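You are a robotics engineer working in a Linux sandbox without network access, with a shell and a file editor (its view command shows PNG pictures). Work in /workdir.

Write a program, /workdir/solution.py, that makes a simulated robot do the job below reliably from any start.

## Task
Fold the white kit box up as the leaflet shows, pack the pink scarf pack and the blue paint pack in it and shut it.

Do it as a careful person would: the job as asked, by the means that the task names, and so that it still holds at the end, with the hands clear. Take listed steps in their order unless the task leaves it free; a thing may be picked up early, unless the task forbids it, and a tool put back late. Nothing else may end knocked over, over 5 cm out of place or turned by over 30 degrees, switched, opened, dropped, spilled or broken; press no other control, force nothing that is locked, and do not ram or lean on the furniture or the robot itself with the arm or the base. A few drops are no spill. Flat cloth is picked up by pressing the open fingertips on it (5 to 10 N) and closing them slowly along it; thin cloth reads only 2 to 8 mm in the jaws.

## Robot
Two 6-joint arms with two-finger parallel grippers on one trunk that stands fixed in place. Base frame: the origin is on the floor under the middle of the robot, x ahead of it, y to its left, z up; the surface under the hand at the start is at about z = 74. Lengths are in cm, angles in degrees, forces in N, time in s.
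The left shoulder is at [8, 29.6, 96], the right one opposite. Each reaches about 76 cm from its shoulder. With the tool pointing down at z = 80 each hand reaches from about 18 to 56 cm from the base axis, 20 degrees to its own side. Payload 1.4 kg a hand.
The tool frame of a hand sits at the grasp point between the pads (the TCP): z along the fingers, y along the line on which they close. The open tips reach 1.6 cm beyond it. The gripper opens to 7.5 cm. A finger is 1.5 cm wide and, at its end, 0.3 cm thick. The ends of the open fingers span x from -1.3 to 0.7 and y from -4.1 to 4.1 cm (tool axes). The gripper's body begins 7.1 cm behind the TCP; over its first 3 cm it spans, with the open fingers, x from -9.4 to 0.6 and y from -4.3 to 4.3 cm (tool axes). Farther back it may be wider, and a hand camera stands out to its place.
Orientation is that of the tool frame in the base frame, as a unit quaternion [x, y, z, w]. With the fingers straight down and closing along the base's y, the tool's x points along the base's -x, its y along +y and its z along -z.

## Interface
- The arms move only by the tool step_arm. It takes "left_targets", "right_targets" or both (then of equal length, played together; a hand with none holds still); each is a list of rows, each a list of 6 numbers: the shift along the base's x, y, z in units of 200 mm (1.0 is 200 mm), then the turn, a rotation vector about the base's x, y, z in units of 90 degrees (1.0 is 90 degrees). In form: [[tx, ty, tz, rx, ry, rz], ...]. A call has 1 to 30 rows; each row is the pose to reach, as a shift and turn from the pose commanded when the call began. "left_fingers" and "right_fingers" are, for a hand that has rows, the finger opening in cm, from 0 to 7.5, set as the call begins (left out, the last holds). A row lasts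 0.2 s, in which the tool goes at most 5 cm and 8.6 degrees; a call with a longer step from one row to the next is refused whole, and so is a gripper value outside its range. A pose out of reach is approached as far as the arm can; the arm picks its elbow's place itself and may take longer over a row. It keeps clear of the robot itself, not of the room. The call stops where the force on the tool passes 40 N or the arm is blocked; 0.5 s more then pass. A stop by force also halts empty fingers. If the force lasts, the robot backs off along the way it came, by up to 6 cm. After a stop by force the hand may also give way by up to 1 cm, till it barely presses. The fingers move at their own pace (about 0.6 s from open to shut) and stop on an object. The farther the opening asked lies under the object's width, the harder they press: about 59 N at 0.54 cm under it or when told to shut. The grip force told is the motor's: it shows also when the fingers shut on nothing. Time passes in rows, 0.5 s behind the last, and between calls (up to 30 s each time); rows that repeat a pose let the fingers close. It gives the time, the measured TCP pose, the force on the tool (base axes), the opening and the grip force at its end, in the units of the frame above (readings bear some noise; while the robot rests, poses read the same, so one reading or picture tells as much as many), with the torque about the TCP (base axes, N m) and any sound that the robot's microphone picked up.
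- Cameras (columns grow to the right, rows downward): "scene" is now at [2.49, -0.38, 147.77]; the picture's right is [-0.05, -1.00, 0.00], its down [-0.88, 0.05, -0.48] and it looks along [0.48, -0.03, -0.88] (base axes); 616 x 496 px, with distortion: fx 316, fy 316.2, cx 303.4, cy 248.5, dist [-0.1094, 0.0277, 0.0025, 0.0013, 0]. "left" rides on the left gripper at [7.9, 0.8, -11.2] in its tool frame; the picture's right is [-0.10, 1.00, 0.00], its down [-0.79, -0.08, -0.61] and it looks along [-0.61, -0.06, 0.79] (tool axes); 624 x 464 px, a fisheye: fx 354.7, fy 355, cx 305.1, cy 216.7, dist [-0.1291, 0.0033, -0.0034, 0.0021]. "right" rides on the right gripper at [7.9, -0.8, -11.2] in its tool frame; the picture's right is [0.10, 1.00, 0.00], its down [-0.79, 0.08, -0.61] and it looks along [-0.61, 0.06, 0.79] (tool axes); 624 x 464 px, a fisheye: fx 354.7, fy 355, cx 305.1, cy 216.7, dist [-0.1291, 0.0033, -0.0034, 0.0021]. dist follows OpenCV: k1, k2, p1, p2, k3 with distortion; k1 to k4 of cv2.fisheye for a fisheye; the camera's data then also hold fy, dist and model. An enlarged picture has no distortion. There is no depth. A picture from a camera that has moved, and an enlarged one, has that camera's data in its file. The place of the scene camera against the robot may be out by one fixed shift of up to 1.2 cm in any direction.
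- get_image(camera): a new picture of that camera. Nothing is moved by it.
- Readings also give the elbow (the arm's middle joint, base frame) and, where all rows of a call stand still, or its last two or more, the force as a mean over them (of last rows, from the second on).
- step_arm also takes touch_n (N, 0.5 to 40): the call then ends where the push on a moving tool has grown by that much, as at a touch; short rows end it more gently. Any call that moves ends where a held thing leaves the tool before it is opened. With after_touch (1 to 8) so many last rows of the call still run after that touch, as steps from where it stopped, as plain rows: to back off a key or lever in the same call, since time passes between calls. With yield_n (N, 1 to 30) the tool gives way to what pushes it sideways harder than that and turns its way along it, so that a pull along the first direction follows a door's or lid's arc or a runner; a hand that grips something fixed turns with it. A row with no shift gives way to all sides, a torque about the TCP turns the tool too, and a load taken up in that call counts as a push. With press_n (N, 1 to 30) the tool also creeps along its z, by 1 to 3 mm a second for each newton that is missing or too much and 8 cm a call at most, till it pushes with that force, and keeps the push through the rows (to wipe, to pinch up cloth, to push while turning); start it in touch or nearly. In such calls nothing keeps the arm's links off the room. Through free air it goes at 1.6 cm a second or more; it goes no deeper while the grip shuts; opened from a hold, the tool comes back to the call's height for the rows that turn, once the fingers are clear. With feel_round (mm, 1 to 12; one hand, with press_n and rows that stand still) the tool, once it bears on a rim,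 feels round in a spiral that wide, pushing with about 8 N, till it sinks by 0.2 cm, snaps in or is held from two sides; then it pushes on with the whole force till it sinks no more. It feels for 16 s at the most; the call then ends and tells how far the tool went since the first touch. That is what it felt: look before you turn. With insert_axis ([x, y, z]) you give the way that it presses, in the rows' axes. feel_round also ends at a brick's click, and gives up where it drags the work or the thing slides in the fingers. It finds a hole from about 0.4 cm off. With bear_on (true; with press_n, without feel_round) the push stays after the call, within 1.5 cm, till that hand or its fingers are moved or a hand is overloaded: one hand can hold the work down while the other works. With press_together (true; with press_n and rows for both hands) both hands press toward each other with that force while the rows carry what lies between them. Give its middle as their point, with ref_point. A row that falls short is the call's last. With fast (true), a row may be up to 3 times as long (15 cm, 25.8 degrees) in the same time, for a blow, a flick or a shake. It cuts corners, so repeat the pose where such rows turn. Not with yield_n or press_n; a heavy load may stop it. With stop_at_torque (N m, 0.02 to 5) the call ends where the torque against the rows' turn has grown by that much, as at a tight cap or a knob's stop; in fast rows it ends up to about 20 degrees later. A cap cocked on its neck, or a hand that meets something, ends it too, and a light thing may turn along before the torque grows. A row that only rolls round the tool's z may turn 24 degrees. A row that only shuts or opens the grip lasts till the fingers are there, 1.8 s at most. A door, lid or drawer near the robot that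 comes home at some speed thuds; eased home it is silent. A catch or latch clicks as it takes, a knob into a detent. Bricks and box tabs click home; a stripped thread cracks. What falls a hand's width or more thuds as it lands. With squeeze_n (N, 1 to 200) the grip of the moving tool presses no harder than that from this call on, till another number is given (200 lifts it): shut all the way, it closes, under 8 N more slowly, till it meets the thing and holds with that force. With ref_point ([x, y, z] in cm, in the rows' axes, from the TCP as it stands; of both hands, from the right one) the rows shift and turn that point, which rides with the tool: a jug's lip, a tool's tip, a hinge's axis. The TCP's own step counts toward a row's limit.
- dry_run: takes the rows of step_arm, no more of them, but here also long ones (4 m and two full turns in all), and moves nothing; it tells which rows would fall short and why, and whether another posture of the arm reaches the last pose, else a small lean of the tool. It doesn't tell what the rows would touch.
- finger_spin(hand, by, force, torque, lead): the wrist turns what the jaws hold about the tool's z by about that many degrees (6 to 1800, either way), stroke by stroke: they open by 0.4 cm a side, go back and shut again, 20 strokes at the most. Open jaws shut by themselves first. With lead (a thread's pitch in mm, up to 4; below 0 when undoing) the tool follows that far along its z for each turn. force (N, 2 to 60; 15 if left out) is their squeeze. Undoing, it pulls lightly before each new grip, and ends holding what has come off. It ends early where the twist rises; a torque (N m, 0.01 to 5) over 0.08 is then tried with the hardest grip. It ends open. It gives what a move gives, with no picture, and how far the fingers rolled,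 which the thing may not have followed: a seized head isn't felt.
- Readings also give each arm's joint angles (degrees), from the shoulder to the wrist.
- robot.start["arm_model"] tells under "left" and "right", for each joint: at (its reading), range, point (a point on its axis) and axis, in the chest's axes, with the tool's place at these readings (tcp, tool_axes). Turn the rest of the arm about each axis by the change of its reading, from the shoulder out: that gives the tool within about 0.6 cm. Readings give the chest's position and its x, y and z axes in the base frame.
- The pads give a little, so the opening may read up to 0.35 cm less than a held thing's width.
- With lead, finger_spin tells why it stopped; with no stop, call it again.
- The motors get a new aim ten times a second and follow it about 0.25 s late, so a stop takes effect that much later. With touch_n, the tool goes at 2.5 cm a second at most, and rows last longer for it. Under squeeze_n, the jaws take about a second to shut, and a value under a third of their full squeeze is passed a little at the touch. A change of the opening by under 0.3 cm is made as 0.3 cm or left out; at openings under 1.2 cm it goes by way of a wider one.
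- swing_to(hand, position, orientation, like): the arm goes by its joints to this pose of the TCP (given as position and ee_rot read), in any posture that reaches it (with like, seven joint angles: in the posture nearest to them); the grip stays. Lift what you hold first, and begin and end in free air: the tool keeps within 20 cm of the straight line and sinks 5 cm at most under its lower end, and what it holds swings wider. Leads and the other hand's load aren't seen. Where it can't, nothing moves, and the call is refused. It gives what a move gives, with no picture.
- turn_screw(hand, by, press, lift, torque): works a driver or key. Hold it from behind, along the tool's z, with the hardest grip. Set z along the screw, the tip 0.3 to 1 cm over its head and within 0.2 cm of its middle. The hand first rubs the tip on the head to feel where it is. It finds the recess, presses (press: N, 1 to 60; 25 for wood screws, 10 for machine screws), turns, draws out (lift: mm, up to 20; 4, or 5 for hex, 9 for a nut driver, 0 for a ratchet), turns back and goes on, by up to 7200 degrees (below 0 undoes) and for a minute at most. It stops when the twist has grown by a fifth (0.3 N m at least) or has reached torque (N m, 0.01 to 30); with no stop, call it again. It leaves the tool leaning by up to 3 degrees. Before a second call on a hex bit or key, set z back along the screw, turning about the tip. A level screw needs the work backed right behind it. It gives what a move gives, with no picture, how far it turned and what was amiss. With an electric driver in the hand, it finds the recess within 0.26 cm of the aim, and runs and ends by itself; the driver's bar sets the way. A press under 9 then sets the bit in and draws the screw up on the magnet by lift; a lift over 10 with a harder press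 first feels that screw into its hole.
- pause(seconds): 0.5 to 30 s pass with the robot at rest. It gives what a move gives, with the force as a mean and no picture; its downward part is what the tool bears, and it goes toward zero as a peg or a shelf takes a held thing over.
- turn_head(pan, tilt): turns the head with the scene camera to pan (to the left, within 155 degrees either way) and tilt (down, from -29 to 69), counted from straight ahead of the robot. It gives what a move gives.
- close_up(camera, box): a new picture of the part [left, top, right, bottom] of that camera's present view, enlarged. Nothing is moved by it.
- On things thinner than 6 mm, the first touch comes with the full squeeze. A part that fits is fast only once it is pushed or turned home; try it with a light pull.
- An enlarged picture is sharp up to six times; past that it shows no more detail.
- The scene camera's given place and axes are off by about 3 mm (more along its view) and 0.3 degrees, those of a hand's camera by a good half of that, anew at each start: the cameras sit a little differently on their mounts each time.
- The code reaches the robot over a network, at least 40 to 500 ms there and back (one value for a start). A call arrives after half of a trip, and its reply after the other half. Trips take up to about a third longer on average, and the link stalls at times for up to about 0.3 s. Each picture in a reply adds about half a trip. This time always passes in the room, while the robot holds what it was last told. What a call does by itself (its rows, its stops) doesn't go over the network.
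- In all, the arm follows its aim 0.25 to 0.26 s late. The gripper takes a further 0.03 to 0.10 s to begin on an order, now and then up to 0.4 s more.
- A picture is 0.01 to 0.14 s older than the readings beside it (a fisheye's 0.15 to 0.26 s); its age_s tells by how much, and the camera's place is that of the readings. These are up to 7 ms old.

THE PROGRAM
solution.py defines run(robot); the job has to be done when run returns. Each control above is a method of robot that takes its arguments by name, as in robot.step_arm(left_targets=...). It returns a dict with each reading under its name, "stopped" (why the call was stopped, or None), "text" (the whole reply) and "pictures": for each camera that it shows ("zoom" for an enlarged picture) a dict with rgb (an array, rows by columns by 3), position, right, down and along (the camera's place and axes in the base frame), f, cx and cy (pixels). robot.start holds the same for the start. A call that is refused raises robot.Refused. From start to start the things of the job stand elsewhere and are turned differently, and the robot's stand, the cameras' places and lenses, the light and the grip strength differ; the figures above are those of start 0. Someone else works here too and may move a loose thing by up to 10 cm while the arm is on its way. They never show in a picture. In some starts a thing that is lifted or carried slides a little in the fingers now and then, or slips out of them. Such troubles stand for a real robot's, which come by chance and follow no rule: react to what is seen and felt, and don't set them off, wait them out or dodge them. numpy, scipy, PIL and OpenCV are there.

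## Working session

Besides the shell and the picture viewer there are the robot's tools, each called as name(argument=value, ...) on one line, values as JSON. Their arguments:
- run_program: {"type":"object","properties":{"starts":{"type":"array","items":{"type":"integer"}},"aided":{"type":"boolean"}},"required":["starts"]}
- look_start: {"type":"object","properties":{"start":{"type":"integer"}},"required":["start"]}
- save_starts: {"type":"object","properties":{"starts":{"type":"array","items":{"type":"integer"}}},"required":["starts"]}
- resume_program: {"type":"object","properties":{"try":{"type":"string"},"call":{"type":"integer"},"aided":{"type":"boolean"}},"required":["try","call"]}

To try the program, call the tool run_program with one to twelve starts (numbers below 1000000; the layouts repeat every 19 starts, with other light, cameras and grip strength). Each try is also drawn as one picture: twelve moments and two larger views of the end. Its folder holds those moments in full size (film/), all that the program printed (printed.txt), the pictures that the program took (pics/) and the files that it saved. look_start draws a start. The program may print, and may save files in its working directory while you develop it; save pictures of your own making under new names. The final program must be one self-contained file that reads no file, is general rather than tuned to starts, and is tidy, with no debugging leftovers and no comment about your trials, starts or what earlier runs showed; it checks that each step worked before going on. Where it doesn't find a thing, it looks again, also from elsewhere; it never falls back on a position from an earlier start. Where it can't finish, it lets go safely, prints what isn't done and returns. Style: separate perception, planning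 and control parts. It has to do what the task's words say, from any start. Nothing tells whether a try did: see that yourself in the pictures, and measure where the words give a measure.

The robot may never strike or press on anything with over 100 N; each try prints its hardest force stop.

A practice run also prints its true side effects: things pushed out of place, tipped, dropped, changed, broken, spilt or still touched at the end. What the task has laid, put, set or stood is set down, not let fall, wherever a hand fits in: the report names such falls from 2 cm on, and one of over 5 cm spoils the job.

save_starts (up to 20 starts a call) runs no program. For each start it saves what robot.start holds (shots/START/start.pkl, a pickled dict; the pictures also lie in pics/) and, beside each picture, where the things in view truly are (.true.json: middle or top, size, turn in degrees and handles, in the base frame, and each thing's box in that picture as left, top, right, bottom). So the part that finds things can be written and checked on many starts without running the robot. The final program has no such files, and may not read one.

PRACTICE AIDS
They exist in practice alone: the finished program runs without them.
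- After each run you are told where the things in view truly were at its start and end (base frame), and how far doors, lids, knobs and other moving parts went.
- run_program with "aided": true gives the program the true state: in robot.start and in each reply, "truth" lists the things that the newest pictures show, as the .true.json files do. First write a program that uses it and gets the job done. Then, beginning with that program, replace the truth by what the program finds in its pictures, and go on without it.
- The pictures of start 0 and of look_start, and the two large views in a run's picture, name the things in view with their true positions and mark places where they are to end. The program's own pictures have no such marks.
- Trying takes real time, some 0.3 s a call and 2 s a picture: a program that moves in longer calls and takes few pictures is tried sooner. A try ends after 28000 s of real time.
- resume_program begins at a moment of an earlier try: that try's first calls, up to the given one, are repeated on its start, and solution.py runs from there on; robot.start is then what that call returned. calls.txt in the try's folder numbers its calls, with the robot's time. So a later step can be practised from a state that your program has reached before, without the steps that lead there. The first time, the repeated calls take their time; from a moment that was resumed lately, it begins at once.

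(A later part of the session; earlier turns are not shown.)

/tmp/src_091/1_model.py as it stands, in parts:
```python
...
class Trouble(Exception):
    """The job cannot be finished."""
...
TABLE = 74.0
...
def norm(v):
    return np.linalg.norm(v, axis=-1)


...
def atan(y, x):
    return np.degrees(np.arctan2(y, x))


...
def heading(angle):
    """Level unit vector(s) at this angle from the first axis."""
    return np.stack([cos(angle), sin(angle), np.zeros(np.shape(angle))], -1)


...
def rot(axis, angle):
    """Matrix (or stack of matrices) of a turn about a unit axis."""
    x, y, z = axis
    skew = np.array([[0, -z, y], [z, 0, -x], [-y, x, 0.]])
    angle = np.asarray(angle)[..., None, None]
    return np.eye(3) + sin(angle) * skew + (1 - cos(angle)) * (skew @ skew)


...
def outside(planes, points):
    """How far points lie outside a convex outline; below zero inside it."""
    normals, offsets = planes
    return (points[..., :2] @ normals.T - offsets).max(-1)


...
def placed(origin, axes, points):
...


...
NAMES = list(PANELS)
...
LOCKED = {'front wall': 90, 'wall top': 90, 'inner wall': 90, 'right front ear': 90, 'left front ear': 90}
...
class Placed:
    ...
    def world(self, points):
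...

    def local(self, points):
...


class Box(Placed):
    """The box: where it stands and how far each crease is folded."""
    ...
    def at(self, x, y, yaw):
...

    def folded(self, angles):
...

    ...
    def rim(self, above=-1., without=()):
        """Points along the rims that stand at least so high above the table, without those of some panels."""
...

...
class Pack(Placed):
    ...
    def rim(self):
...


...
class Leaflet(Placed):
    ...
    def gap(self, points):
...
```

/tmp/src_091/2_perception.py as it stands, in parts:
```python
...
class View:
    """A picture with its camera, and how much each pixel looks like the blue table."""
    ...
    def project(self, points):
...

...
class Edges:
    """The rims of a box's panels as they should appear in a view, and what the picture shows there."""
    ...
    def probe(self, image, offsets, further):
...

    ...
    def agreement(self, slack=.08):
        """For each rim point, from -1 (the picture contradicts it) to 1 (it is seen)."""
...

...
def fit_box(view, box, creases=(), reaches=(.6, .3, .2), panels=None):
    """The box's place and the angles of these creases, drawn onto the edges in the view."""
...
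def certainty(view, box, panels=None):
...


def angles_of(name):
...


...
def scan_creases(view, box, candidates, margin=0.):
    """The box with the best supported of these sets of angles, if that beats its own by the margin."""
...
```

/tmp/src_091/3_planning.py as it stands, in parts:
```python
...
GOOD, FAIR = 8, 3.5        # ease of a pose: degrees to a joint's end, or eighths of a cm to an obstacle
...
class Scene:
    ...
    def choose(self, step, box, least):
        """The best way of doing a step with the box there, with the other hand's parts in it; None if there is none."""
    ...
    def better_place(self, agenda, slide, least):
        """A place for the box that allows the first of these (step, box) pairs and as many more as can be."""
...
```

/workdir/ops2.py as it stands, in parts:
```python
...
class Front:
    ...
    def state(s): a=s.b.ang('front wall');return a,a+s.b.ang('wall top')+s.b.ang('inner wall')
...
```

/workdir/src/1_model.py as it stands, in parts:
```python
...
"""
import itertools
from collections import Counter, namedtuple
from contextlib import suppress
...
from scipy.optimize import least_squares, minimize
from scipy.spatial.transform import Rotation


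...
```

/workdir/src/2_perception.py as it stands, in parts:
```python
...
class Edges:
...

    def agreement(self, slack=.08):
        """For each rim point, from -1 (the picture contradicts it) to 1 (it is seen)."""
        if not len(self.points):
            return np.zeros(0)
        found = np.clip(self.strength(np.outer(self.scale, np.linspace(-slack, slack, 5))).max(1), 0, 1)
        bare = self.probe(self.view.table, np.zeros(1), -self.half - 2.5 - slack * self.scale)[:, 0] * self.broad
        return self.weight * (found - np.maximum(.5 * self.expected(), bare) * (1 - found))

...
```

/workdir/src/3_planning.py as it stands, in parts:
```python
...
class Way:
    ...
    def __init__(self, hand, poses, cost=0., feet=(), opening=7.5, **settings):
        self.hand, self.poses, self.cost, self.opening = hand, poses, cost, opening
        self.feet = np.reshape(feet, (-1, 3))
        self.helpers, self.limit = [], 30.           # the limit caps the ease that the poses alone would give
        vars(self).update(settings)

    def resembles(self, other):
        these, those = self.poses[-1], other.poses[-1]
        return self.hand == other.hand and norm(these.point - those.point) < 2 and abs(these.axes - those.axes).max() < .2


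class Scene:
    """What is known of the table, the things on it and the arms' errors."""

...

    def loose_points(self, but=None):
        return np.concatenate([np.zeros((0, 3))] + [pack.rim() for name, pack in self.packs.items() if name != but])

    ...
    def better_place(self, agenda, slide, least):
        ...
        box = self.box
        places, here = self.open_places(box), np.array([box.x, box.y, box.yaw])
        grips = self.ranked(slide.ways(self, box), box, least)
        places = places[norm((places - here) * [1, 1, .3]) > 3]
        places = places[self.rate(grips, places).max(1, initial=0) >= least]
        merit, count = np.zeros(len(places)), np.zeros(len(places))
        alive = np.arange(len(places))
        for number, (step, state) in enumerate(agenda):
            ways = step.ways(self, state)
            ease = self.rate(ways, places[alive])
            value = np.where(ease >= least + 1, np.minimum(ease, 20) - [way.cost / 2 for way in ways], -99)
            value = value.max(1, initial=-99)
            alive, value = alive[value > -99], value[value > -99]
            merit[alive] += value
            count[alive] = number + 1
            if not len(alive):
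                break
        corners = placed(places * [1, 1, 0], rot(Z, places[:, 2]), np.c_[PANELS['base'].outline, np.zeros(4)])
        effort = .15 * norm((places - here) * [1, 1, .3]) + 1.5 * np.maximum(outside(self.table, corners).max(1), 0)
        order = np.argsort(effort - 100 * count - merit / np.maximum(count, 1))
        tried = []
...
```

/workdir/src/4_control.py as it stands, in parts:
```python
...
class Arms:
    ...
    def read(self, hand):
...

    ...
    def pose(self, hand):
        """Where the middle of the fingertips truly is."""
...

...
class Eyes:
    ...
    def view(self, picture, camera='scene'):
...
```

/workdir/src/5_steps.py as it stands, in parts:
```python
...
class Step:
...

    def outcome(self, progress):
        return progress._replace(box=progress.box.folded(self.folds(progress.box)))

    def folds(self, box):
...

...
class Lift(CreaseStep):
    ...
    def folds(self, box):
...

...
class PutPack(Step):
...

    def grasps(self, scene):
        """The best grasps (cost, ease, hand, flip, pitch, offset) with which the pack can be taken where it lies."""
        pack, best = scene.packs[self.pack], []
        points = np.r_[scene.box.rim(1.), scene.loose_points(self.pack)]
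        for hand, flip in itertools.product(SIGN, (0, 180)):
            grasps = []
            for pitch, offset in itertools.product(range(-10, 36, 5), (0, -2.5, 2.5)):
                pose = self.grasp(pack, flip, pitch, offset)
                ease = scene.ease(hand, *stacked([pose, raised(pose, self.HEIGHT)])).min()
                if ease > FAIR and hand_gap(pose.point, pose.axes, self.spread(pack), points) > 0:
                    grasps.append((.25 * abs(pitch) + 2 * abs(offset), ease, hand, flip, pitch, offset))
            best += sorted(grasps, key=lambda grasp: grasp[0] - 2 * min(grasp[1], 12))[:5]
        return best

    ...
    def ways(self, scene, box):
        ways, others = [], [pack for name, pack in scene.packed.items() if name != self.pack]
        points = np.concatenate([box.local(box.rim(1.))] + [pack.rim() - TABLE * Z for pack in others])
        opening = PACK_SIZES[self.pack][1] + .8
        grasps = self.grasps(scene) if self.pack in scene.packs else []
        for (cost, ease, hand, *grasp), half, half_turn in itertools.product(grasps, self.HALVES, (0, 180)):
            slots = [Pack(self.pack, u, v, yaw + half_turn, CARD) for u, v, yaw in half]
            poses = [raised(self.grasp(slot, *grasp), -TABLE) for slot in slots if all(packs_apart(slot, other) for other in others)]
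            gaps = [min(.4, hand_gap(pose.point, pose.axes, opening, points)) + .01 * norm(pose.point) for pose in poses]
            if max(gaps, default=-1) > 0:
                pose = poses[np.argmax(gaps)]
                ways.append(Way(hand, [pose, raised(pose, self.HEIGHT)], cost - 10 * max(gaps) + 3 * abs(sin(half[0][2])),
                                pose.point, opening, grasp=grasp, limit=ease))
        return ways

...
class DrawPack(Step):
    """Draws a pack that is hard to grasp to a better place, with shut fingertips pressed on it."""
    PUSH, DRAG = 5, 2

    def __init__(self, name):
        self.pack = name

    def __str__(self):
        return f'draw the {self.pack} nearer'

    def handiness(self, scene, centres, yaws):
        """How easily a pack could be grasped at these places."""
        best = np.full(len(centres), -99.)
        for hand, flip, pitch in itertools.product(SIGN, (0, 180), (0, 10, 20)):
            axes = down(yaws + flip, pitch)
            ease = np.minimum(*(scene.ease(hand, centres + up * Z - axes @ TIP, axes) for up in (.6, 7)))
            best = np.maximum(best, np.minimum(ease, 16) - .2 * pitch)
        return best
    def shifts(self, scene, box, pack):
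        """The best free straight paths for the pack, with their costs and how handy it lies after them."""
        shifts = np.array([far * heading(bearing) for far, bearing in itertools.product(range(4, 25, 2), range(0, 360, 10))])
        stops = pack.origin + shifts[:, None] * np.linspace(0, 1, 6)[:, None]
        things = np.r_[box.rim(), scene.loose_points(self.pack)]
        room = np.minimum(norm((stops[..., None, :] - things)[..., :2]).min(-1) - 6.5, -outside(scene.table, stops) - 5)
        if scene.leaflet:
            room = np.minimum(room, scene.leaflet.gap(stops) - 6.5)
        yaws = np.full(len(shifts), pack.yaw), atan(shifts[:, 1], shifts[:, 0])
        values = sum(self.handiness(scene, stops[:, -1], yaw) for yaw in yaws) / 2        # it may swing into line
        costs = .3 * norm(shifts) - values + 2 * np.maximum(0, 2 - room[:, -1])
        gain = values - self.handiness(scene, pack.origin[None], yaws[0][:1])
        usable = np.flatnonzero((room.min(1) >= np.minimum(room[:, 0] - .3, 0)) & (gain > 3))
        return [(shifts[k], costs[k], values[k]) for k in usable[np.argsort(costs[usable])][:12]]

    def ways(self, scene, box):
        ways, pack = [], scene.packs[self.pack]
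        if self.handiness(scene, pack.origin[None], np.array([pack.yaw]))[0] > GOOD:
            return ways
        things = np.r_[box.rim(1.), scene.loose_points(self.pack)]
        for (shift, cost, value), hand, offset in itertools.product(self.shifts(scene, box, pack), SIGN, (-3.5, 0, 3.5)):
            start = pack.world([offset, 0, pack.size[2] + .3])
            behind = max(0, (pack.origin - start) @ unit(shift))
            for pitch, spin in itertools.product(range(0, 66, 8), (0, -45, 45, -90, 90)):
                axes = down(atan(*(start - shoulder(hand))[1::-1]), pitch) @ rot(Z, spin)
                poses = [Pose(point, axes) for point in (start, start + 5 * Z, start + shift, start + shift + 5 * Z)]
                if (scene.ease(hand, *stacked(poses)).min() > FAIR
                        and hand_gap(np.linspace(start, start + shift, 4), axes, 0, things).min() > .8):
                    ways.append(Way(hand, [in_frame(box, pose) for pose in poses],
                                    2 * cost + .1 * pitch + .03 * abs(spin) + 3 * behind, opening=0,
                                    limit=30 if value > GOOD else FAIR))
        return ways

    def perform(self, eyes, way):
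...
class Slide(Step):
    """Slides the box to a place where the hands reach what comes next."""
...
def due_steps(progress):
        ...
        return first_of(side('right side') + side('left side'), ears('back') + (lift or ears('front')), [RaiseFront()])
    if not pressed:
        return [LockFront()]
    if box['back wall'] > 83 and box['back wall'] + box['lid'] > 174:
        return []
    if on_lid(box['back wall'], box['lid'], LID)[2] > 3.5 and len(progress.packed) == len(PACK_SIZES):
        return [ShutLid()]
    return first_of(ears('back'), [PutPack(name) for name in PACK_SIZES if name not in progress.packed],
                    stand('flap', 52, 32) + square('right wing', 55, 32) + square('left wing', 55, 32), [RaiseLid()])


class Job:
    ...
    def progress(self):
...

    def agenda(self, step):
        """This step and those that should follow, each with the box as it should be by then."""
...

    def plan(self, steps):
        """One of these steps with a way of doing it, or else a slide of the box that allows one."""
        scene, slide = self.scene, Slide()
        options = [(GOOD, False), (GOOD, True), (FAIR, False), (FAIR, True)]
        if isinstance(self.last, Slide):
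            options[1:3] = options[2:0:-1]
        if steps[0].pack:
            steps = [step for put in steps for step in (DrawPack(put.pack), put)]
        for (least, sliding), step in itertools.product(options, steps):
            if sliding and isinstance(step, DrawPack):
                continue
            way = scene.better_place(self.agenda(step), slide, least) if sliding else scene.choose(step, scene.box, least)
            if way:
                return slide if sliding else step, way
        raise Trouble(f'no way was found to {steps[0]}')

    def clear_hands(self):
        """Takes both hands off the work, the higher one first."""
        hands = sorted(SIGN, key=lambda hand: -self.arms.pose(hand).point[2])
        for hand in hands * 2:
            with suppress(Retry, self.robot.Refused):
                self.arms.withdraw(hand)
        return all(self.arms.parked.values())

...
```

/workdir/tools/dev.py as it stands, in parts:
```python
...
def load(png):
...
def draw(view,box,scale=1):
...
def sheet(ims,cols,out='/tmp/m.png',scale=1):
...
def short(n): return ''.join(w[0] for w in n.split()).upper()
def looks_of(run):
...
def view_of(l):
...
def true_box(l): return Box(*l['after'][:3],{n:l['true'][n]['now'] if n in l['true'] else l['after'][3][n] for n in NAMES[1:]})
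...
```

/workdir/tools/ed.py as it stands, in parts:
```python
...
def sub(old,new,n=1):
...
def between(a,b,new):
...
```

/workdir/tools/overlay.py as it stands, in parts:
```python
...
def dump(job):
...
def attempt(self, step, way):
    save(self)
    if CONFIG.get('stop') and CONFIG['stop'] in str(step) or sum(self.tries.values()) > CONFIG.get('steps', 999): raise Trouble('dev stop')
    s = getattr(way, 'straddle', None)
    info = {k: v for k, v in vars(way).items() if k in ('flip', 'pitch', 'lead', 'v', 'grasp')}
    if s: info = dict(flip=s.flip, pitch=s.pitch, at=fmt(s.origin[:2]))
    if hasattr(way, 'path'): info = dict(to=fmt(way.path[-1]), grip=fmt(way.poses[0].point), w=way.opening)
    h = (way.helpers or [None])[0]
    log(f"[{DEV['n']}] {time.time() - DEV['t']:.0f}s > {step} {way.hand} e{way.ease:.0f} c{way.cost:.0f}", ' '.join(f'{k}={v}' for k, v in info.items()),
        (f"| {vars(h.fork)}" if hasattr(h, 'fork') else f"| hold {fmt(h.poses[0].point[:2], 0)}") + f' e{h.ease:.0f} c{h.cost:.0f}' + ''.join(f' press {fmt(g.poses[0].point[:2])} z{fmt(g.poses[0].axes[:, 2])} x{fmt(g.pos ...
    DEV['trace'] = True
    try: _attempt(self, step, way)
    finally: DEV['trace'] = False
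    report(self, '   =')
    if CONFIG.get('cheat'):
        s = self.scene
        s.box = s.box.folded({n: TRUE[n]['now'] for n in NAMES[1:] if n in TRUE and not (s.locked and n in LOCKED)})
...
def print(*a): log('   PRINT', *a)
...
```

View /tmp/m.png

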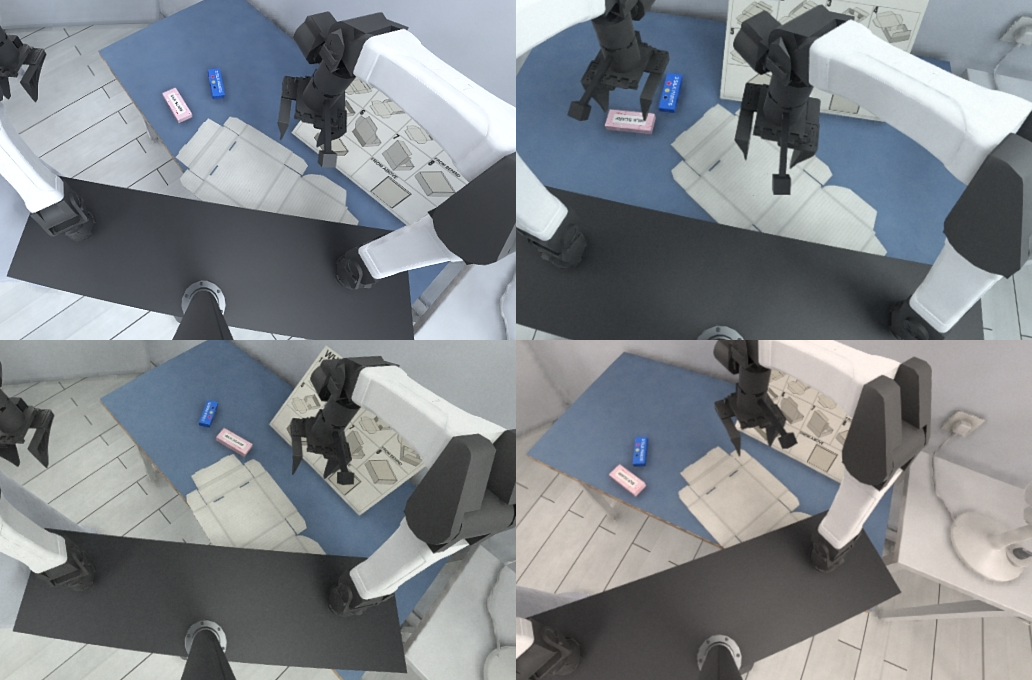

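```bash
cd /workdir; cat > /tmp/e2.py <<'EOF'
exec(open('/workdir/tools/ed.py').read())
sub('''            ways = step.ways(self, state)
            ease = self.rate(ways, places[alive])
            value = np.where(ease >= least + 1, np.minimum(ease, 20) - [way.cost / 2 for way in ways], -99)
            value = value.max(1, initial=-99)
''','''            nowhere = state.at(-999, 0, 0)
            ways = step.ways(self, nowhere)
            ease = step.rate(self, nowhere, ways, places[alive])
            value = np.where(ease >= least + 1, np.minimum(ease, 20) - [way.cost / 2 for way in ways], -99)
            value = value.max(1, initial=-99)
''')
sub('''    def outcome(self, progress):
        return progress._replace(box=progress.box.folded(self.folds(progress.box)))
''','''    def rate(self, scene, box, ways, places):
        """The ease of these ways (columns), were the box at each of the places (rows)."""
        return scene.rate(ways, places)

    def outcome(self, progress):
        return progress._replace(box=progress.box.folded(self.folds(progress.box)))
''')
sub('''    def grasps(self, scene):''','''    def grasps(self, scene, box):''')
sub('''points = np.r_[scene.box.rim(1.), scene.loose_points(self.pack)]''','''points = np.r_[box.rim(1.), scene.loose_points(self.pack)]''')
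sub('''grasps = self.grasps(scene) if''','''grasps = self.grasps(scene, box) if''')
sub('''    """Draws a pack that is hard to grasp to a better place, with shut fingertips pressed on it."""
    PUSH, DRAG = 5, 2

    def __init__(self, name):
        self.pack = name

    def __str__(self):
        return f'draw the {self.pack} nearer'
''','''    """Draws a pack, with shut fingertips pressed on it: to where it is easier to grasp, or off some needed points."""
    PUSH, DRAG, RADIUS = 5, 2, 6.5

    def __init__(self, name, needed=None):
        self.pack, self.needed = name, needed

    def __str__(self):
        return f'draw the {self.pack} ' + ('nearer' if self.needed is None else 'aside')

    def room(self, centres, points):
        """Room between a pack at these places, however it is turned, and the points."""
        return cKDTree(points[:, :2]).query(centres[..., :2])[0] - self.RADIUS
''')
between('''        things = np.r_[box.rim(), scene.loose_points(self.pack)]
        room = np.minimum(norm((stops''','''        things = np.r_[box.rim(1.), scene.loose_points(self.pack)]
        for (shift, cost''','''        room = np.minimum(self.room(stops, np.r_[box.rim(), scene.loose_points(self.pack)]), -outside(scene.table, stops) - 5)
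        if scene.leaflet:
            room = np.minimum(room, scene.leaflet.gap(stops) - self.RADIUS)
        yaws = np.full(len(shifts), pack.yaw), atan(shifts[:, 1], shifts[:, 0])
        values = sum(self.handiness(scene, stops[:, -1], yaw) for yaw in yaws) / 2        # it may swing into line
        costs = .3 * norm(shifts) + 2 * np.maximum(0, 2 - room[:, -1])
        if self.needed is None:
            now = self.handiness(scene, pack.origin[None], yaws[0][:1])
            costs, useful = costs - values, (values > now + 3) & (now <= GOOD)
        else:
            useful = (self.room(stops[:, -1], self.needed) > 2) & (self.room(pack.origin, self.needed) < 2)
        usable = np.flatnonzero(useful & (room.min(1) >= np.minimum(room[:, 0] - .3, 0)))
        return [(shifts[k], costs[k], values[k]) for k in usable[np.argsort(costs[usable])][:12]]

    def ways(self, scene, box):
        ways, pack = [], scene.packs[self.pack]
''')
sub('''                                    limit=30 if value > GOOD else FAIR))
        return ways
''','''                                    limit=30 if value > GOOD or self.needed is not None else FAIR + 1, shift=shift))
        return ways

    def rate(self, scene, box, ways, places):
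        origins, turned = np.c_[places[:, :2], np.full(len(places), TABLE)], rot(Z, places[:, 2])
        rims, start = placed(origins, turned, box.local(box.rim()[::3])), scene.packs[self.pack].origin
        clear = {shift: self.room(rims, np.linspace(start, start + shift, 8)).min(1) > 1
                 for shift in {tuple(way.shift) for way in ways}}
        return np.reshape([way.limit * clear[tuple(way.shift)] for way in ways], (len(ways), len(places))).T
''')
sub('''from scipy.spatial.transform import Rotation
''','''from scipy.spatial import cKDTree
from scipy.spatial.transform import Rotation
''')
between('''    def plan(self, steps):''','''    def clear_hands(self):''','''    def at_once(self, scene, steps, least):
        """The first of these steps for which there is a way with the box where it is, and that way."""
        return next(((step, way) for step in steps for way in [scene.choose(step, scene.box, least)] if way), None)

    def after_slide(self, scene, steps, least):
        """A slide of the box that allows one of these steps, and its way."""
        slide = Slide()
        return next(((slide, way) for step in sorted(steps, key=lambda step: isinstance(step, DrawPack))
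                     for way in [scene.better_place(self.agenda(step), slide, least)] if way), None)

    def after_clearing(self, scene, steps, least):
        """The drawing aside of a pack that hinders these steps or the slide that they need, and its way."""
        others = [name for name in scene.packs if all(step.pack != name for step in steps)]
        for names in [[name] for name in others] + [others] * (len(others) > 1):
            cleared = scene.without(names)
            found = self.at_once(cleared, steps, least) or self.after_slide(cleared, steps, least)
            if found:
                needed = found[1].needed(scene.box)
                found = self.at_once(scene, [DrawPack(name, needed) for name in names], FAIR)
            if found:
                return found
        return None

    def plan(self, steps):
        """One of these steps with a way of doing it, or else a move of the box or a pack that allows one."""
        means = self.at_once, self.after_slide, self.after_clearing
        options = list(itertools.product((GOOD, FAIR), means))
        if isinstance(self.last, Slide):
            options.insert(1, options.pop(len(means)))
        wanted = [step for put in steps for step in (DrawPack(put.pack), put)] if steps[0].pack else steps
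        for least, mean in options:
            found = mean(self.scene, wanted, least)
            if found:
                return found
        raise Trouble(f'no way was found to {steps[0]}')

''')
sub('''        self.helpers, self.limit = [], 30.           # the limit caps the ease that the poses alone would give
        vars(self).update(settings)
''','''        self.helpers, self.limit = [], 30.           # the limit caps the ease that the poses alone would give
        self.path = np.zeros((0, 3))                 # the places through which it takes the box
        vars(self).update(settings)

    def needed(self, box):
        """Points that the hand and the box pass through."""
        tips = box.world([pose.point for pose in self.poses])
        return np.concatenate([tips + step for step in 3 * heading(np.arange(0, 360, 90))]
                              + [box.at(*place).rim() for place in self.path])
''')
sub('''    def loose_points(self, but=None):''','''    def without(self, names):
        """This scene with some of the loose packs taken away."""
        scene = copy.copy(self)
        scene.packs = {name: pack for name, pack in self.packs.items() if name not in names}
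        return scene

    def loose_points(self, but=None):''')
sub('''import itertools
from collections''','''import copy
import itertools
from collections''')
sub("if hasattr(way, 'path'): info","if len(way.path): info")
EOF
python3 /tmp/e2.py; cat > /tmp/d4.py <<'EOF'
exec(open('/workdir/tools/dev.py').read())
v=View(load('/workdir/shots/8/pics/000_scene.png'))
g=np.dstack([np.moveaxis(np.mgrid[20:90:.25,-60:60:.25],0,-1),np.full((280,480),TABLE)]).reshape(-1,3);px=v.project(g)
a,b=(g[norm(px-p).argmin()] for p in ([305,200],[469,222]));print(a,b)
L=pickle.load(open('/workdir/tools/layouts.pkl','rb'));m=(a+b)/2;L[8]['leaflet']=(m[0],m[1],atan(*(a-b)[1::-1])-90);print(L[8])
pickle.dump(L,open('/workdir/tools/layouts.pkl','wb'))
EOF
python3 /tmp/d4.py
export OMP_NUM_THREADS=1 OPENBLAS_NUM_THREADS=1
(timeout 570 python3 tools/sim.py 2 8 > /tmp/s0.txt 2>&1 &  timeout 570 python3 tools/sim.py 5 9 > /tmp/s1.txt 2>&1; wait); cat /tmp/s0.txt /tmp/s1.txt
```

```text
[50.75 11.5  74.  ] [ 53.25 -30.5   74.  ]
{'box': (32.1, 0.0, 58.0), 'table': (array([[-1.  , -0.01],
       [ 1.  ,  0.  ],
       [ 1.  ,  0.  ]]), array([-19.77,  78.5 ,  99.5 ])), 'leaflet': (np.float64(52.0), np.float64(-9.5), np.float64(3.4064437549947257)), 'tl': None, 'packs': {'pink scarf pack': (39.0, 31.5, 95.0), 'blue paint pack': (49.5, 24.0, -176.0)}}
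2 15s Dp(52,24) S(36,0,62) S(32,0,62) RFW:e14c20 Db(48,12) S(50,4,32) S(48,6,56) OK
8 8s S(38,0,88) S(36,-2,82) OK
5 13s S(34,-8,51) Dp(54,25) S(36,2,63) Db(49,14) S(48,16,57) S(46,10,63) OK
9 10s S(32,-22,24) S(32,-6,78) Sp(42,2,66) Db(54,15) S(40,0,72) OK
```

```bash
cd /workdir; (export OMP_NUM_THREADS=1 OPENBLAS_NUM_THREADS=1; nohup python3 tools/sim.py $(seq 0 18) seed=1 > /tmp/s1.txt 2>&1 &) ; for n in 695 707 719 731; do python3 tools/lg.py 091_start3 t $n | cut -c1-125; done; for n in 69 84; do python3 tools/lg.py 091_start3 t $n | cut -c1-125; done
```

```text
[695] 729s > lift the right wing right e15 c0 flip=1 pitch=0 at=(-22.0 8.2) 
 [696] r (-22.1 6.5 6.8)(-22.1 13.1 6.8) F (-4 1 0) box (-0.4 -0.4 0.2) -0 
 [698] r (-21.9 6.6 1.4)(-22.0 13.2 1.4) F (-1 -0 3) box (-0.4 -0.4 0.2) -0 
 [699] r (-22.0 6.7 0.3)(-22.0 13.2 0.3) F (-0 0 1) box (-0.4 -0.4 0.2) -0 
 [700] r (-22.0 6.7 0.0)(-22.0 13.2 -0.1) F (2 2 16) box (-0.4 -0.4 0.2) -0 
 [701] r (-22.0 6.8 0.0)(-22.0 12.6 -0.1) F (0 3 16) box (-0.4 -0.4 0.2) -0 
 [702] r (-21.9 6.5 -0.1)(-22.0 9.2 2.7) F (2 -5 14) box (-0.4 -0.4 0.2) -0 
 [703] r (-21.4 5.9 0.3)(-21.5 8.4 2.8) F (1 -3 3) box (-0.3 -0.3 0.1) -0 
 [704] r (-22.4 7.3 0.8)(-22.3 12.1 6.3) F (1 -2 -2) box (-0.4 -0.4 0.1) -0 
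 [705] r (-22.1 5.8 6.9)(-22.1 13.1 7.0) F (2 -3 -1) box (-0.4 -0.4 0.1) -0 
 [706] r (-42.4 -4.0 22.2)(-35.8 -0.7 22.2) F (0 -2 0) box (-0.4 -0.4 0.1) -0 
[707] 738s =: at (43.7 -1.9 63.3) err (-0.2 0.6 0.3) WT=63/85
[707] 738s > lift the right wing right e15 c0 flip=1 pitch=0 at=(-22.0 8.2) 
 [708] r (-21.9 6.6 7.1)(-21.9 13.0 7.1) F (-4 1 1) box (-0.4 -0.4 0.1) -0 
 [710] r (-22.0 6.6 1.1)(-22.0 13.0 1.2) F (0 0 3) box (-0.4 -0.4 0.1) -0 
 [711] r (-21.9 6.6 0.2)(-21.9 13.0 0.2) F (-1 1 4) box (-0.4 -0.4 0.2) -0 
 [712] r (-21.9 6.7 0.0)(-21.9 13.1 -0.0) F (-1 1 15) box (-0.4 -0.4 0.2) -0 
 [713] r (-21.9 6.7 0.1)(-21.9 12.5 -0.1) F (0 1 14) box (-0.4 -0.4 0.2) -0 
 [714] r (-21.9 6.3 -0.1)(-22.0 8.9 2.6) F (2 -3 14) box (-0.4 -0.4 0.2) -0 RW=3
 [715] r (-21.7 6.3 0.3)(-21.7 8.6 2.8) F (-3 3 6) box (-0.4 -0.4 0.1) -0 
 [716] r (-21.9 6.9 0.9)(-21.8 11.8 6.5) F (1 -2 -1) box (-0.4 -0.4 0.1) -0 
 [717] r (-21.9 5.6 7.0)(-21.9 13.0 7.0) F (3 -3 -1) box (-0.4 -0.4 0.1) -0 
 [718] r (-42.5 -4.0 22.5)(-35.9 -0.6 22.5) F (1 2 -4) box (-0.4 -0.4 0.1) -0 
[719] 748s =: at (43.8 -1.9 63.3) err (-0.1 0.5 0.3) WT=63/85 RW=1/3
[719] 748s > lift the right wing right e15 c0 flip=1 pitch=0 at=(-22.0 8.2) 
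 [720] r (-22.1 6.5 6.9)(-22.1 13.1 6.9) F (-2 2 1) box (-0.4 -0.4 0.1) -0 
 [722] r (-22.1 6.5 1.1)(-22.1 13.1 1.1) F (0 0 3) box (-0.4 -0.4 0.1) -0 
 [723] r (-22.1 6.5 0.2)(-22.1 13.1 0.2) F (-1 -0 2) box (-0.4 -0.4 0.2) -0 
 [724] r (-22.0 6.5 0.1)(-22.0 13.1 -0.0) F (3 0 14) box (-0.4 -0.4 0.2) -0 
 [725] r (-22.0 6.6 0.1)(-22.0 12.5 -0.1) F (-0 1 16) box (-0.4 -0.4 0.2) -0 
 [726] r (-21.9 6.4 -0.1)(-22.0 8.8 2.4) F (-2 2 14) box (-0.4 -0.4 0.2) -0 RW=9
 [727] r (-22.0 6.5 0.2)(-22.0 8.9 2.8) F (-1 4 6) box (-0.4 -0.4 0.2) -0 
 [728] r (-22.3 6.9 0.6)(-22.3 11.8 6.2) F (1 -2 -1) box (-0.4 -0.4 0.2) -0 
 [729] r (-22.0 5.7 6.9)(-22.0 13.0 6.9) F (6 -2 -1) box (-0.4 -0.4 0.2) -0 
 [730] r (-42.7 -4.2 22.3)(-36.1 -0.8 22.2) F (-0 4 -4) box (-0.4 -0.4 0.2) -0 
[731] 757s =: at (43.7 -1.9 63.2) err (-0.2 0.5 0.2) WT=63/85 RW=7/9
[731] 757s > lift the right wing right e15 c0 flip=1 pitch=0 at=(-22.0 8.2) 
 [732] r (-22.1 6.7 7.2)(-22.1 13.2 7.2) F (3 -0 0) box (-0.4 -0.4 0.2) -0 
 [734] r (-22.3 6.7 1.3)(-22.2 13.2 1.3) F (0 0 3) box (-0.4 -0.4 0.2) -0 
 [735] r (-22.2 6.6 0.2)(-22.1 13.1 0.2) F (0 0 2) box (-0.4 -0.4 0.2) -0 
 [736] r (-22.1 6.7 0.0)(-22.1 13.2 -0.0) F (1 1 16) box (-0.4 -0.4 0.2) -0 
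 [737] r (-22.1 6.8 0.1)(-22.1 12.5 -0.1) F (-0 1 15) box (-0.4 -0.4 0.2) -0 
 [738] r (-22.1 6.5 -0.1)(-22.1 9.5 3.0) F (-2 3 18) box (-0.4 -0.4 0.2) -0 RW=26
 [739] r (-21.7 6.6 0.3)(-21.8 9.1 2.9) F (-0 0 4) box (-0.4 -0.4 0.1) -0 
 [740] r (-22.3 7.1 0.6)(-22.2 11.9 6.1) F (1 -1 -1) box (-0.4 -0.4 0.2) -0 
 [741] r (-22.0 5.7 6.9)(-22.0 13.1 6.9) F (2 -1 0) box (-0.4 -0.4 0.2) -0 
 [742] r (-42.4 -4.2 22.4)(-35.8 -0.8 22.4) F (0 -3 2) box (-0.4 -0.4 0.2) -0 
[743] 766s =: at (43.8 -1.8 63.1) err (-0.1 0.6 0.1) WT=63/85 RW=25/26
[69] 74s > lift the right side right e17 c3 flip=1 pitch=0 at=(3.0 8.7) 
 [70] r (2.5 6.9 7.1)(2.5 14.4 7.1) F (-7 -2 0) box (-0.1 -0.6 0.1) -1 
 [73] r (3.0 7.0 1.4)(3.0 14.5 1.4) F (-0 -0 2) box (-0.1 -0.6 0.1) -1 
 [74] r (3.0 7.0 0.2)(3.0 14.5 0.2) F (-0 -0 0) box (-0.1 -0.6 0.1) -1 
 [75] r (2.9 6.9 -0.2)(2.9 14.4 -0.5) F (2 2 16) box (-0.1 -0.6 0.1) -1 
 [76] r (2.9 7.1 -0.2)(2.9 13.7 -0.4) F (1 2 16) box (-0.1 -0.5 0.1) -1 
 [77] r (2.9 6.9 -0.2)(2.8 10.4 3.5) F (-5 0 16) box (-0.1 -0.5 0.1) -1 RS=6
 [78] r (2.9 6.9 0.2)(2.8 9.9 3.4) F (-5 2 4) box (-0.1 -0.5 0.1) -1 
 [79] r (2.5 7.1 0.3)(2.6 11.9 5.9) F (2 -0 -1) box (-0.1 -0.5 0.1) -1 
 [80] r (2.9 6.1 7.1)(2.9 13.5 7.1) F (-7 -3 0) box (-0.1 -0.5 0.1) -1 
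 [81] r (-19.8 -19.7 22.6)(-16.3 -13.2 22.6) F (4 -2 2) box (-0.1 -0.5 0.1) -1 
[84] 86s =: at (36.8 -15.2 27.7) err (-0.2 0.6 0.7) RS=6/6
[84] 86s > lift the right side right e16 c3 flip=1 pitch=0 at=(3.0 8.7) 
 [85] r (3.0 7.0 7.2)(3.0 14.4 7.2) F (-4 -2 1) box (-0.1 -0.6 0.1) -1 
 [88] r (3.0 7.1 1.4)(3.0 14.5 1.5) F (-4 -2 2) box (-0.1 -0.6 0.1) -1 
 [89] r (3.1 7.0 0.2)(3.1 14.4 0.2) F (1 -1 1) box (-0.1 -0.6 0.1) -1 
 [90] r (3.0 6.9 -0.2)(2.9 14.3 -0.3) F (1 3 16) box (-0.1 -0.6 0.1) -1 
 [91] r (3.0 7.0 -0.2)(2.9 13.7 -0.4) F (2 2 16) box (-0.2 -0.5 0.1) -1 
 [92] r (2.9 7.0 -0.2)(2.9 10.4 3.4) F (3 -1 14) box (-0.2 -0.5 0.1) -1 RS=9
 [93] r (3.2 6.7 0.2)(3.2 9.6 3.3) F (2 0 2) box (-0.2 -0.5 0.1) -1 
 [94] r (2.9 7.0 0.4)(3.0 11.9 6.0) F (5 -2 -2) box (-0.2 -0.5 0.1) -1 
 [95] r (2.9 6.0 7.1)(2.9 13.5 7.2) F (-7 -2 1) box (-0.2 -0.5 0.1) -1 
 [96] r (-19.9 -19.6 22.4)(-16.4 -13.0 22.3) F (4 -2 3) box (-0.2 -0.5 0.1) -1 
[99] 98s =: at (36.8 -15.2 27.8) err (-0.1 0.6 0.8) RS=8/9
```

```bash
cd /workdir; cat > /tmp/d5.py <<'EOF'
exec(open('/workdir/tools/dev.py').read())
ims=[]
for run,ns in (('091_start3',(614,629)),('091_start0',(595,))):
  for l in looks_of(run):
    if l['n'] in ns:
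        v=view_of(l);tb=true_box(l);b=Box(*l['after'])
        c=v.project(b.world([-21,-9,0]));x0,y0=int(np.clip(c[0]-130,0,999)),int(np.clip(c[1]-110,0,999))
        for bb in (None,b,tb):
            im=cv2.resize(v.picture['rgb'],None,fx=1.5,fy=1.5) if bb is None else draw(v,bb,1.5)
            ims.append(im[int(y0*1.5):int(y0*1.5)+300,int(x0*1.5):int(x0*1.5)+360])
        k=[NAMES.index('left wing')]
        print(l['n'],b['left wing'],tb['left wing'],[(a,round(float(e.agreement(.12)@np.where(e.cut,1,.3)),1),len(e.points)) for a in range(0,100,8) for e in [Edges(v,b.folded({'left wing':a}),k)]])
sheet(ims,3)
EOF
python3 /tmp/d5.py
```

```text
614 27.964893892636134 11.8 [(0, 14.0, 78), (8, 30.0, 78), (16, 43.4, 78), (24, 43.7, 78), (32, 43.6, 78), (40, 43.2, 78), (48, 42.4, 78), (56, 41.3, 78), (64, 1.5, 78), (72, -3.4, 78), (80, -5.5, 78), (88, -7.8, 78), (96, -10.0, 78)]
629 -7.251593321958504 72.0 [(0, 10.0, 78), (8, -2.8, 78), (16, -15.7, 78), (24, -17.9, 78), (32, -18.7, 78), (40, -17.6, 78), (48, -16.2, 78), (56, -6.1, 78), (64, 12.5, 78), (72, 23.8, 78), (80, 4.9, 78), (88, -4.7, 78), (96, -10.9, 78)]
595 16.508266956789186 5.6 [(0, 22.2, 78), (8, 42.9, 78), (16, 43.4, 78), (24, 43.7, 78), (32, 40.6, 78), (40, 37.3, 78), (48, 35.8, 78), (56, 1.5, 78), (64, -5.1, 78), (72, -4.8, 78), (80, -6.5, 78), (88, -8.1, 78), (96, -10.1, 78)]
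```

View /tmp/m.png

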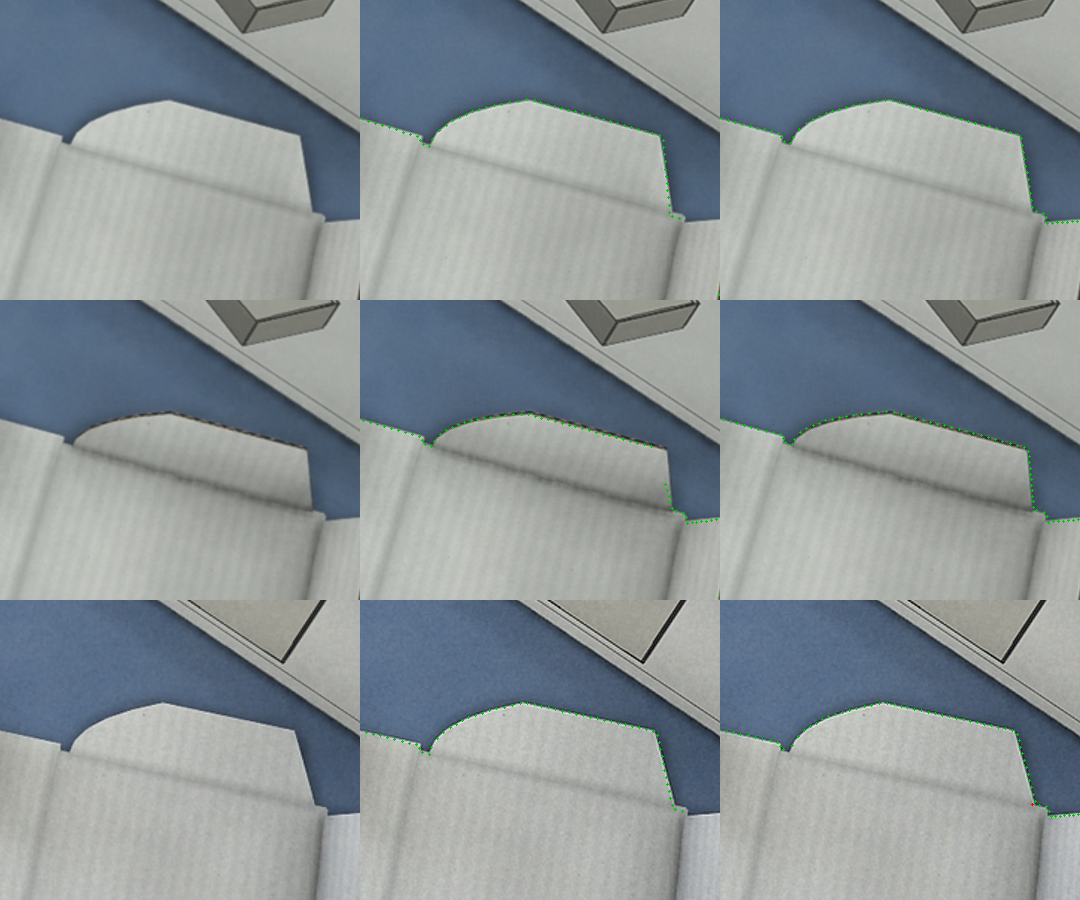

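```bash
cd /workdir; cat > /tmp/d6.py <<'EOF'
exec(open('/workdir/tools/dev.py').read())
l=[l for l in looks_of('091_start3') if l['n']==629][0]
v=view_of(l);b=Box(*l['before']);print(l['before'][:3],l['after'][:3],b['left wing'],len(l['hashes']))
k=[NAMES.index('left wing')];steady=[i for i in range(len(NAMES)) if i not in k]
f=fit_box(v,b,reaches=(1.5,1,.6,.3),panels=steady);print(f.x,f.y,f.yaw,certainty(v,f,steady))
print([(a,round(float(e.agreement(.12)@np.where(e.cut,1,.3)),1)) for a in list(range(0,10,2))+list(range(60,82,2)) for e in [Edges(v,f.folded({'left wing':a}),k)]])
g=scan_creases(v,f,angles_of('left wing'));print(g['left wing'])
free=[n for n in NAMES[1:] if n not in LOCKED];h=fit_box(v,g,free,(.4,.3,.2));print({short(n):round(h[n]) for n in free})
print({short(n):round(b[n]) for n in free})
EOF
python3 /tmp/d6.py; cat /tmp/s1.txt
```

```text
(np.float64(40.52978544452919), np.float64(-3.5283905720098647), np.float64(63.860046667748676)) (np.float64(41.1748492573695), np.float64(-3.7792118306490203), np.float64(64.15959664263427)) 70.74000000000001 1
41.18457047676501 -3.787595124542496 64.26433627652979 0.8522164451425158
[(0, 29.9), (2, 20.4), (4, 4.8), (6, 1.9), (8, -0.7), (60, 12.3), (62, 20.3), (64, 24.6), (66, 24.8), (68, 24.5), (70, 23.3), (72, 23.1), (74, 22.7), (76, 16.3), (78, 2.9), (80, -0.8)]
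0
{'BW': -3, 'L': 3, 'F': 66, 'RS': 90, 'RBE': 86, 'RW': 0, 'LS': 91, 'LBE': 87, 'LW': -7}
{'BW': -3, 'L': 2, 'F': 66, 'RS': 90, 'RBE': 86, 'RW': 2, 'LS': 92, 'LBE': 87, 'LW': 71}
0 12s S(36,0,65) S(32,-2,65) Db(50,15) S(46,12,60) S(44,10,66) RL:e4c12 OK
1 13s S(36,-4,56) Dp(53,14) Db(46,10) S(52,4,27) S(48,4,50) OK
2 15s Dp(53,20) S(34,-2,62) S(36,0,62) S(34,-2,62) Db(50,14) S(50,4,32) S(46,10,62) OK
3 12s S(32,-14,57) S(30,-12,52) S(32,-16,40) RFW:e17c20 Db(46,6) S(46,0,58) OK
```

```bash
cd /workdir; cat tools/evl.py; ls -d runs/*/ | wc -l; ls runs/*/looks.pkl | wc -l; du -sh runs
```

```text
exec(open('/workdir/tools/dev.py').read())
class FE(Eyes):
    def __init__(s,l):
        s.scene=Scene();s.scene.locked=l['locked'];s.v=view_of(l)
    def zoom(s,*a,**k): return s.v
    def search_box(s,*a): raise Trouble('lost')
E=[];T=0
for run in sys.argv[1:]:
    for l in looks_of(run):
        e=FE(l);t=time.time()
        try: e.look(Box(*l['before']),l['doubts'])
        except Trouble: print(run,l['n'],'LOST');continue
        T+=time.time()-t;b=e.scene.box;tb=true_box(l)
        fresh=[n for n in NAMES[1:] if n in l['true'] and l['true'][n]['call']>=l['n']-1 and n not in('wall top','inner wall') and not(l['locked'] and n in LOCKED)]
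        err={short(n):(b[n],tb[n]) for n in fresh}
        if not l['locked']: err['curl']=(curl(b),curl(tb))
        E+=[(k,a-t) for k,(a,t) in err.items() if t>10]
        bad=' '.join(f'{k}={a:.0f}/{t:.0f}' for k,(a,t) in err.items() if abs(a-t)>(3.5 if t>10 else 7))
        if bad: print(run,l['n'],bad)
for k in sorted({k for k,_ in E}):
    x=np.array([v for j,v in E if j==k]);print(k,len(x),'%.1f±%.1f'%(x.mean(),x.std()),end=' | ')
print('time',T)
101
34
1.4G	runs
```

```bash
cd /workdir; cat > /tmp/d7.py <<'EOF'
exec(open('/workdir/tools/dev.py').read())
# distribution of the core measure on cut rims that face away / toward, at the true state
A=[];B=[]
for run in ('091_start0','091_start1','091_start3','083_start2'):
  A=[];B=[]
  for l in looks_of(run)[::3]:
    v=view_of(l);e=Edges(v,true_box(l));off=np.outer(e.scale,np.linspace(-.12,.12,5));br=v.brown
    beside=np.maximum(e.probe(br,off,-e.half-2.5),e.probe(br,off,e.half+2.5));core=(e.probe(br,off,0*e.half)-np.maximum(beside,-.01)).max(1)
    A+=list(core[e.cut&~e.facing]);B+=list(core[e.core])
  print(run,np.percentile(A,[50,90,97,99]).round(3)*100,np.percentile(B,[5,25,50,75]).round(3)*100)
l=[l for l in looks_of('091_start3') if l['n']==629][0];v=view_of(l);e=Edges(v,Box(*l['after']).folded({'left wing':0}),[NAMES.index('left wing')]);off=np.outer(e.scale,np.linspace(-.12,.12,5));br=v.brown
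beside=np.maximum(e.probe(br,off,-e.half-2.5),e.probe(br,off,e.half+2.5));core=(e.probe(br,off,0*e.half)-np.maximum(beside,-.01)).max(1);print(core[e.cut]*100)
EOF
python3 /tmp/d7.py
```

```text
091_start0 [-1.   0.2  6.3  8.1] [-0.7  2.7  5.8  7.6]
091_start1 [-0.6  0.1  0.5  5.4] [0.2 3.7 5.6 7.5]
091_start3 [-0.5  0.1  5.   7.6] [-0.5  2.3  4.5  7. ]
083_start2 [0.  0.2 0.2 0.3] [-0.1 -0.1  0.   0.1]
[-1.28 -0.42 -0.16 -0.09 -0.24  0.1   0.06  0.07 -0.02  0.56 -0.51 -6.53 -4.82 -7.01 -3.43 -6.13 -3.51 -6.18 -3.4  -5.11 -2.57 -4.44 -1.86 -5.12 -2.16 -4.85 -1.99 -4.38 -2.62 -7.17 -7.35 -8.37 -5.87
 -5.64 -5.17 -5.1  -3.6  -3.78 -4.37 -2.38 -2.16 -1.22 -1.56 -1.51]
```

```bash
cd /workdir; export OMP_NUM_THREADS=1; R="091_start0 091_start1 091_start3 091_start2 082_start16 081_start16"; python3 tools/evl.py $R > /tmp/ev0.txt; cat > /tmp/e3.py <<'EOF'
exec(open('/workdir/tools/ed.py').read())
sub('''        bare = self.probe(self.view.table, np.zeros(1), -self.half - 2.5 - slack * self.scale)[:, 0] * self.broad
''','''        found *= 1 - self.stray_core()
        bare = self.probe(self.view.table, np.zeros(1), -self.half - 2.5 - slack * self.scale)[:, 0] * self.broad
''')
sub('''    def agreement(self, slack=.08):''','''    def stray_core(self):
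        """How clearly a brown core shows just inside each rim whose core is turned away."""
        brown = self.probe(self.view.brown, np.array([-7, -3.5, -2.5, -1.5]), self.half)
        return np.clip((brown[:, 1:].max(1) - np.maximum(brown[:, 0], -.01)) / .03 - .3, 0, 1) * (self.cut & ~self.facing)

    def agreement(self, slack=.08):''')
EOF
python3 /tmp/e3.py; python3 tools/evl.py $R > /tmp/ev1.txt; cat /tmp/ev0.txt | cut -c1-400; echo; diff /tmp/ev0.txt /tmp/ev1.txt | cut -c1-400; cat /tmp/s1.txt
```

```text
091_start0 112 LOST
091_start0 271 curl=22/18
091_start0 287 curl=21/18
091_start0 303 curl=21/18
091_start0 595 LW=17/6
091_start0 636 LOST
091_start0 650 LOST
091_start0 664 LOST
091_start0 678 LOST
091_start0 694 LOST
091_start0 717 LOST
091_start0 739 LOST
091_start0 751 LOST
091_start0 798 BW=96/88 L=81/95 RBE=86/90
091_start1 278 curl=20/15
091_start1 294 curl=19/15
091_start1 310 curl=18/15
091_start1 405 LOST
091_start1 704 BW=97/88 L=80/95 F=102/85 RBE=86/90
091_start3 84 LOST
091_start3 99 LOST
091_start3 113 LOST
091_start3 170 LS=27/34
091_start3 267 curl=25/20
091_start3 283 curl=24/20
091_start3 614 LW=28/12
091_start3 629 LW=-7/72
091_start3 796 BW=14/18
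091_start3 822 BW=98/88 L=79/95 RBE=86/90
091_start2 86 LOST
091_start2 101 LOST
091_start2 135 RBE=-1/-11
082_start16 779 BW=97/88 L=80/95 F=98/85
BW 5 6.6±5.4 | F 54 1.6±2.7 | FW 5 -0.0±0.4 | L 4 -15.2±0.7 | LBE 90 0.6±0.5 | LFE 6 0.9±0.2 | LS 75 1.5±1.4 | LW 33 -0.6±14.2 | RBE 97 0.6±1.0 | RFE 22 1.2±0.4 | RS 99 0.7±0.4 | RW 15 0.7±0.7 | curl 31 2.5±1.2 | time 59.545515060424805

34c34
< BW 5 6.6±5.4 | F 54 1.6±2.7 | FW 5 -0.0±0.4 | L 4 -15.2±0.7 | LBE 90 0.6±0.5 | LFE 6 0.9±0.2 | LS 75 1.5±1.4 | LW 33 -0.6±14.2 | RBE 97 0.6±1.0 | RFE 22 1.2±0.4 | RS 99 0.7±0.4 | RW 15 0.7±0.7 | curl 31 2.5±1.2 | time 59.545515060424805
---
> BW 5 6.6±5.4 | F 54 1.6±2.7 | FW 5 -0.0±0.4 | L 4 -15.2±0.7 | LBE 90 0.6±0.5 | LFE 6 0.9±0.2 | LS 75 1.5±1.4 | LW 33 -0.6±14.2 | RBE 97 0.6±1.0 | RFE 22 1.2±0.4 | RS 99 0.7±0.4 | RW 15 0.7±0.7 | curl 31 2.5±1.2 | time 60.60260558128357
0 12s S(36,0,65) S(32,-2,65) Db(50,15) S(46,12,60) S(44,10,66) RL:e4c12 OK
1 13s S(36,-4,56) Dp(53,14) Db(46,10) S(52,4,27) S(48,4,50) OK
2 15s Dp(53,20) S(34,-2,62) S(36,0,62) S(34,-2,62) Db(50,14) S(50,4,32) S(46,10,62) OK
3 12s S(32,-14,57) S(30,-12,52) S(32,-16,40) RFW:e17c20 Db(46,6) S(46,0,58) OK
4 9s S(36,-4,61) Db(52,16) S(42,-2,67) OK
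5 13s S(34,-8,40) FLFEI:e12c22 Dp(54,25) S(34,4,70) S(36,2,64) Db(49,14) S(48,16,58) S(46,10,64) OK
6 11s S(36,-12,63) S(32,-16,46) RFW:e19c20 RFWO:e21c20 Db(51,9) S(42,-2,70) OK
7 8s S(32,-10,70) Db(54,15) S(44,-4,64) OK
8 9s S(38,-2,89) S(36,-2,77) OK
9 7s S(34,-12,60) Db(47,12) S(40,0,72) OK
10 9s S(38,-8,61) Dp(47,9) Db(48,13) S(42,0,73) OK
11 14s S(36,-2,70) S(34,-6,64) Dp(54,16) Db(48,11) S(54,4,40) S(52,2,52) S(48,0,52) OK
12 6s FLFEI:e22c22 S(38,-14,55) Db(48,10) S(34,-2,90) OK
13 8s S(36,-6,57) Db(49,14) S(48,4,51) S(46,4,56) OK
14 10s S(38,-8,56) FLFEI:e20c22 S(34,-8,61) Dp(52,-12) S(44,2,62) OK
15 8s S(36,-12,65) Db(44,7) S(52,-2,35) S(46,-4,65) OK
16 11s FLFEI:e20c22 Dp(52,13) Db(51,21) S(50,4,33) S(46,8,57) RL:e6c16 OK
17 8s S(34,-6,67) Db(48,13) S(44,-4,61) OK
18 15s S(30,-10,63) S(30,-16,45) Db(48,14) S(54,-2,27) S(52,0,45) RL:e7c16 S(48,0,51) OK
```

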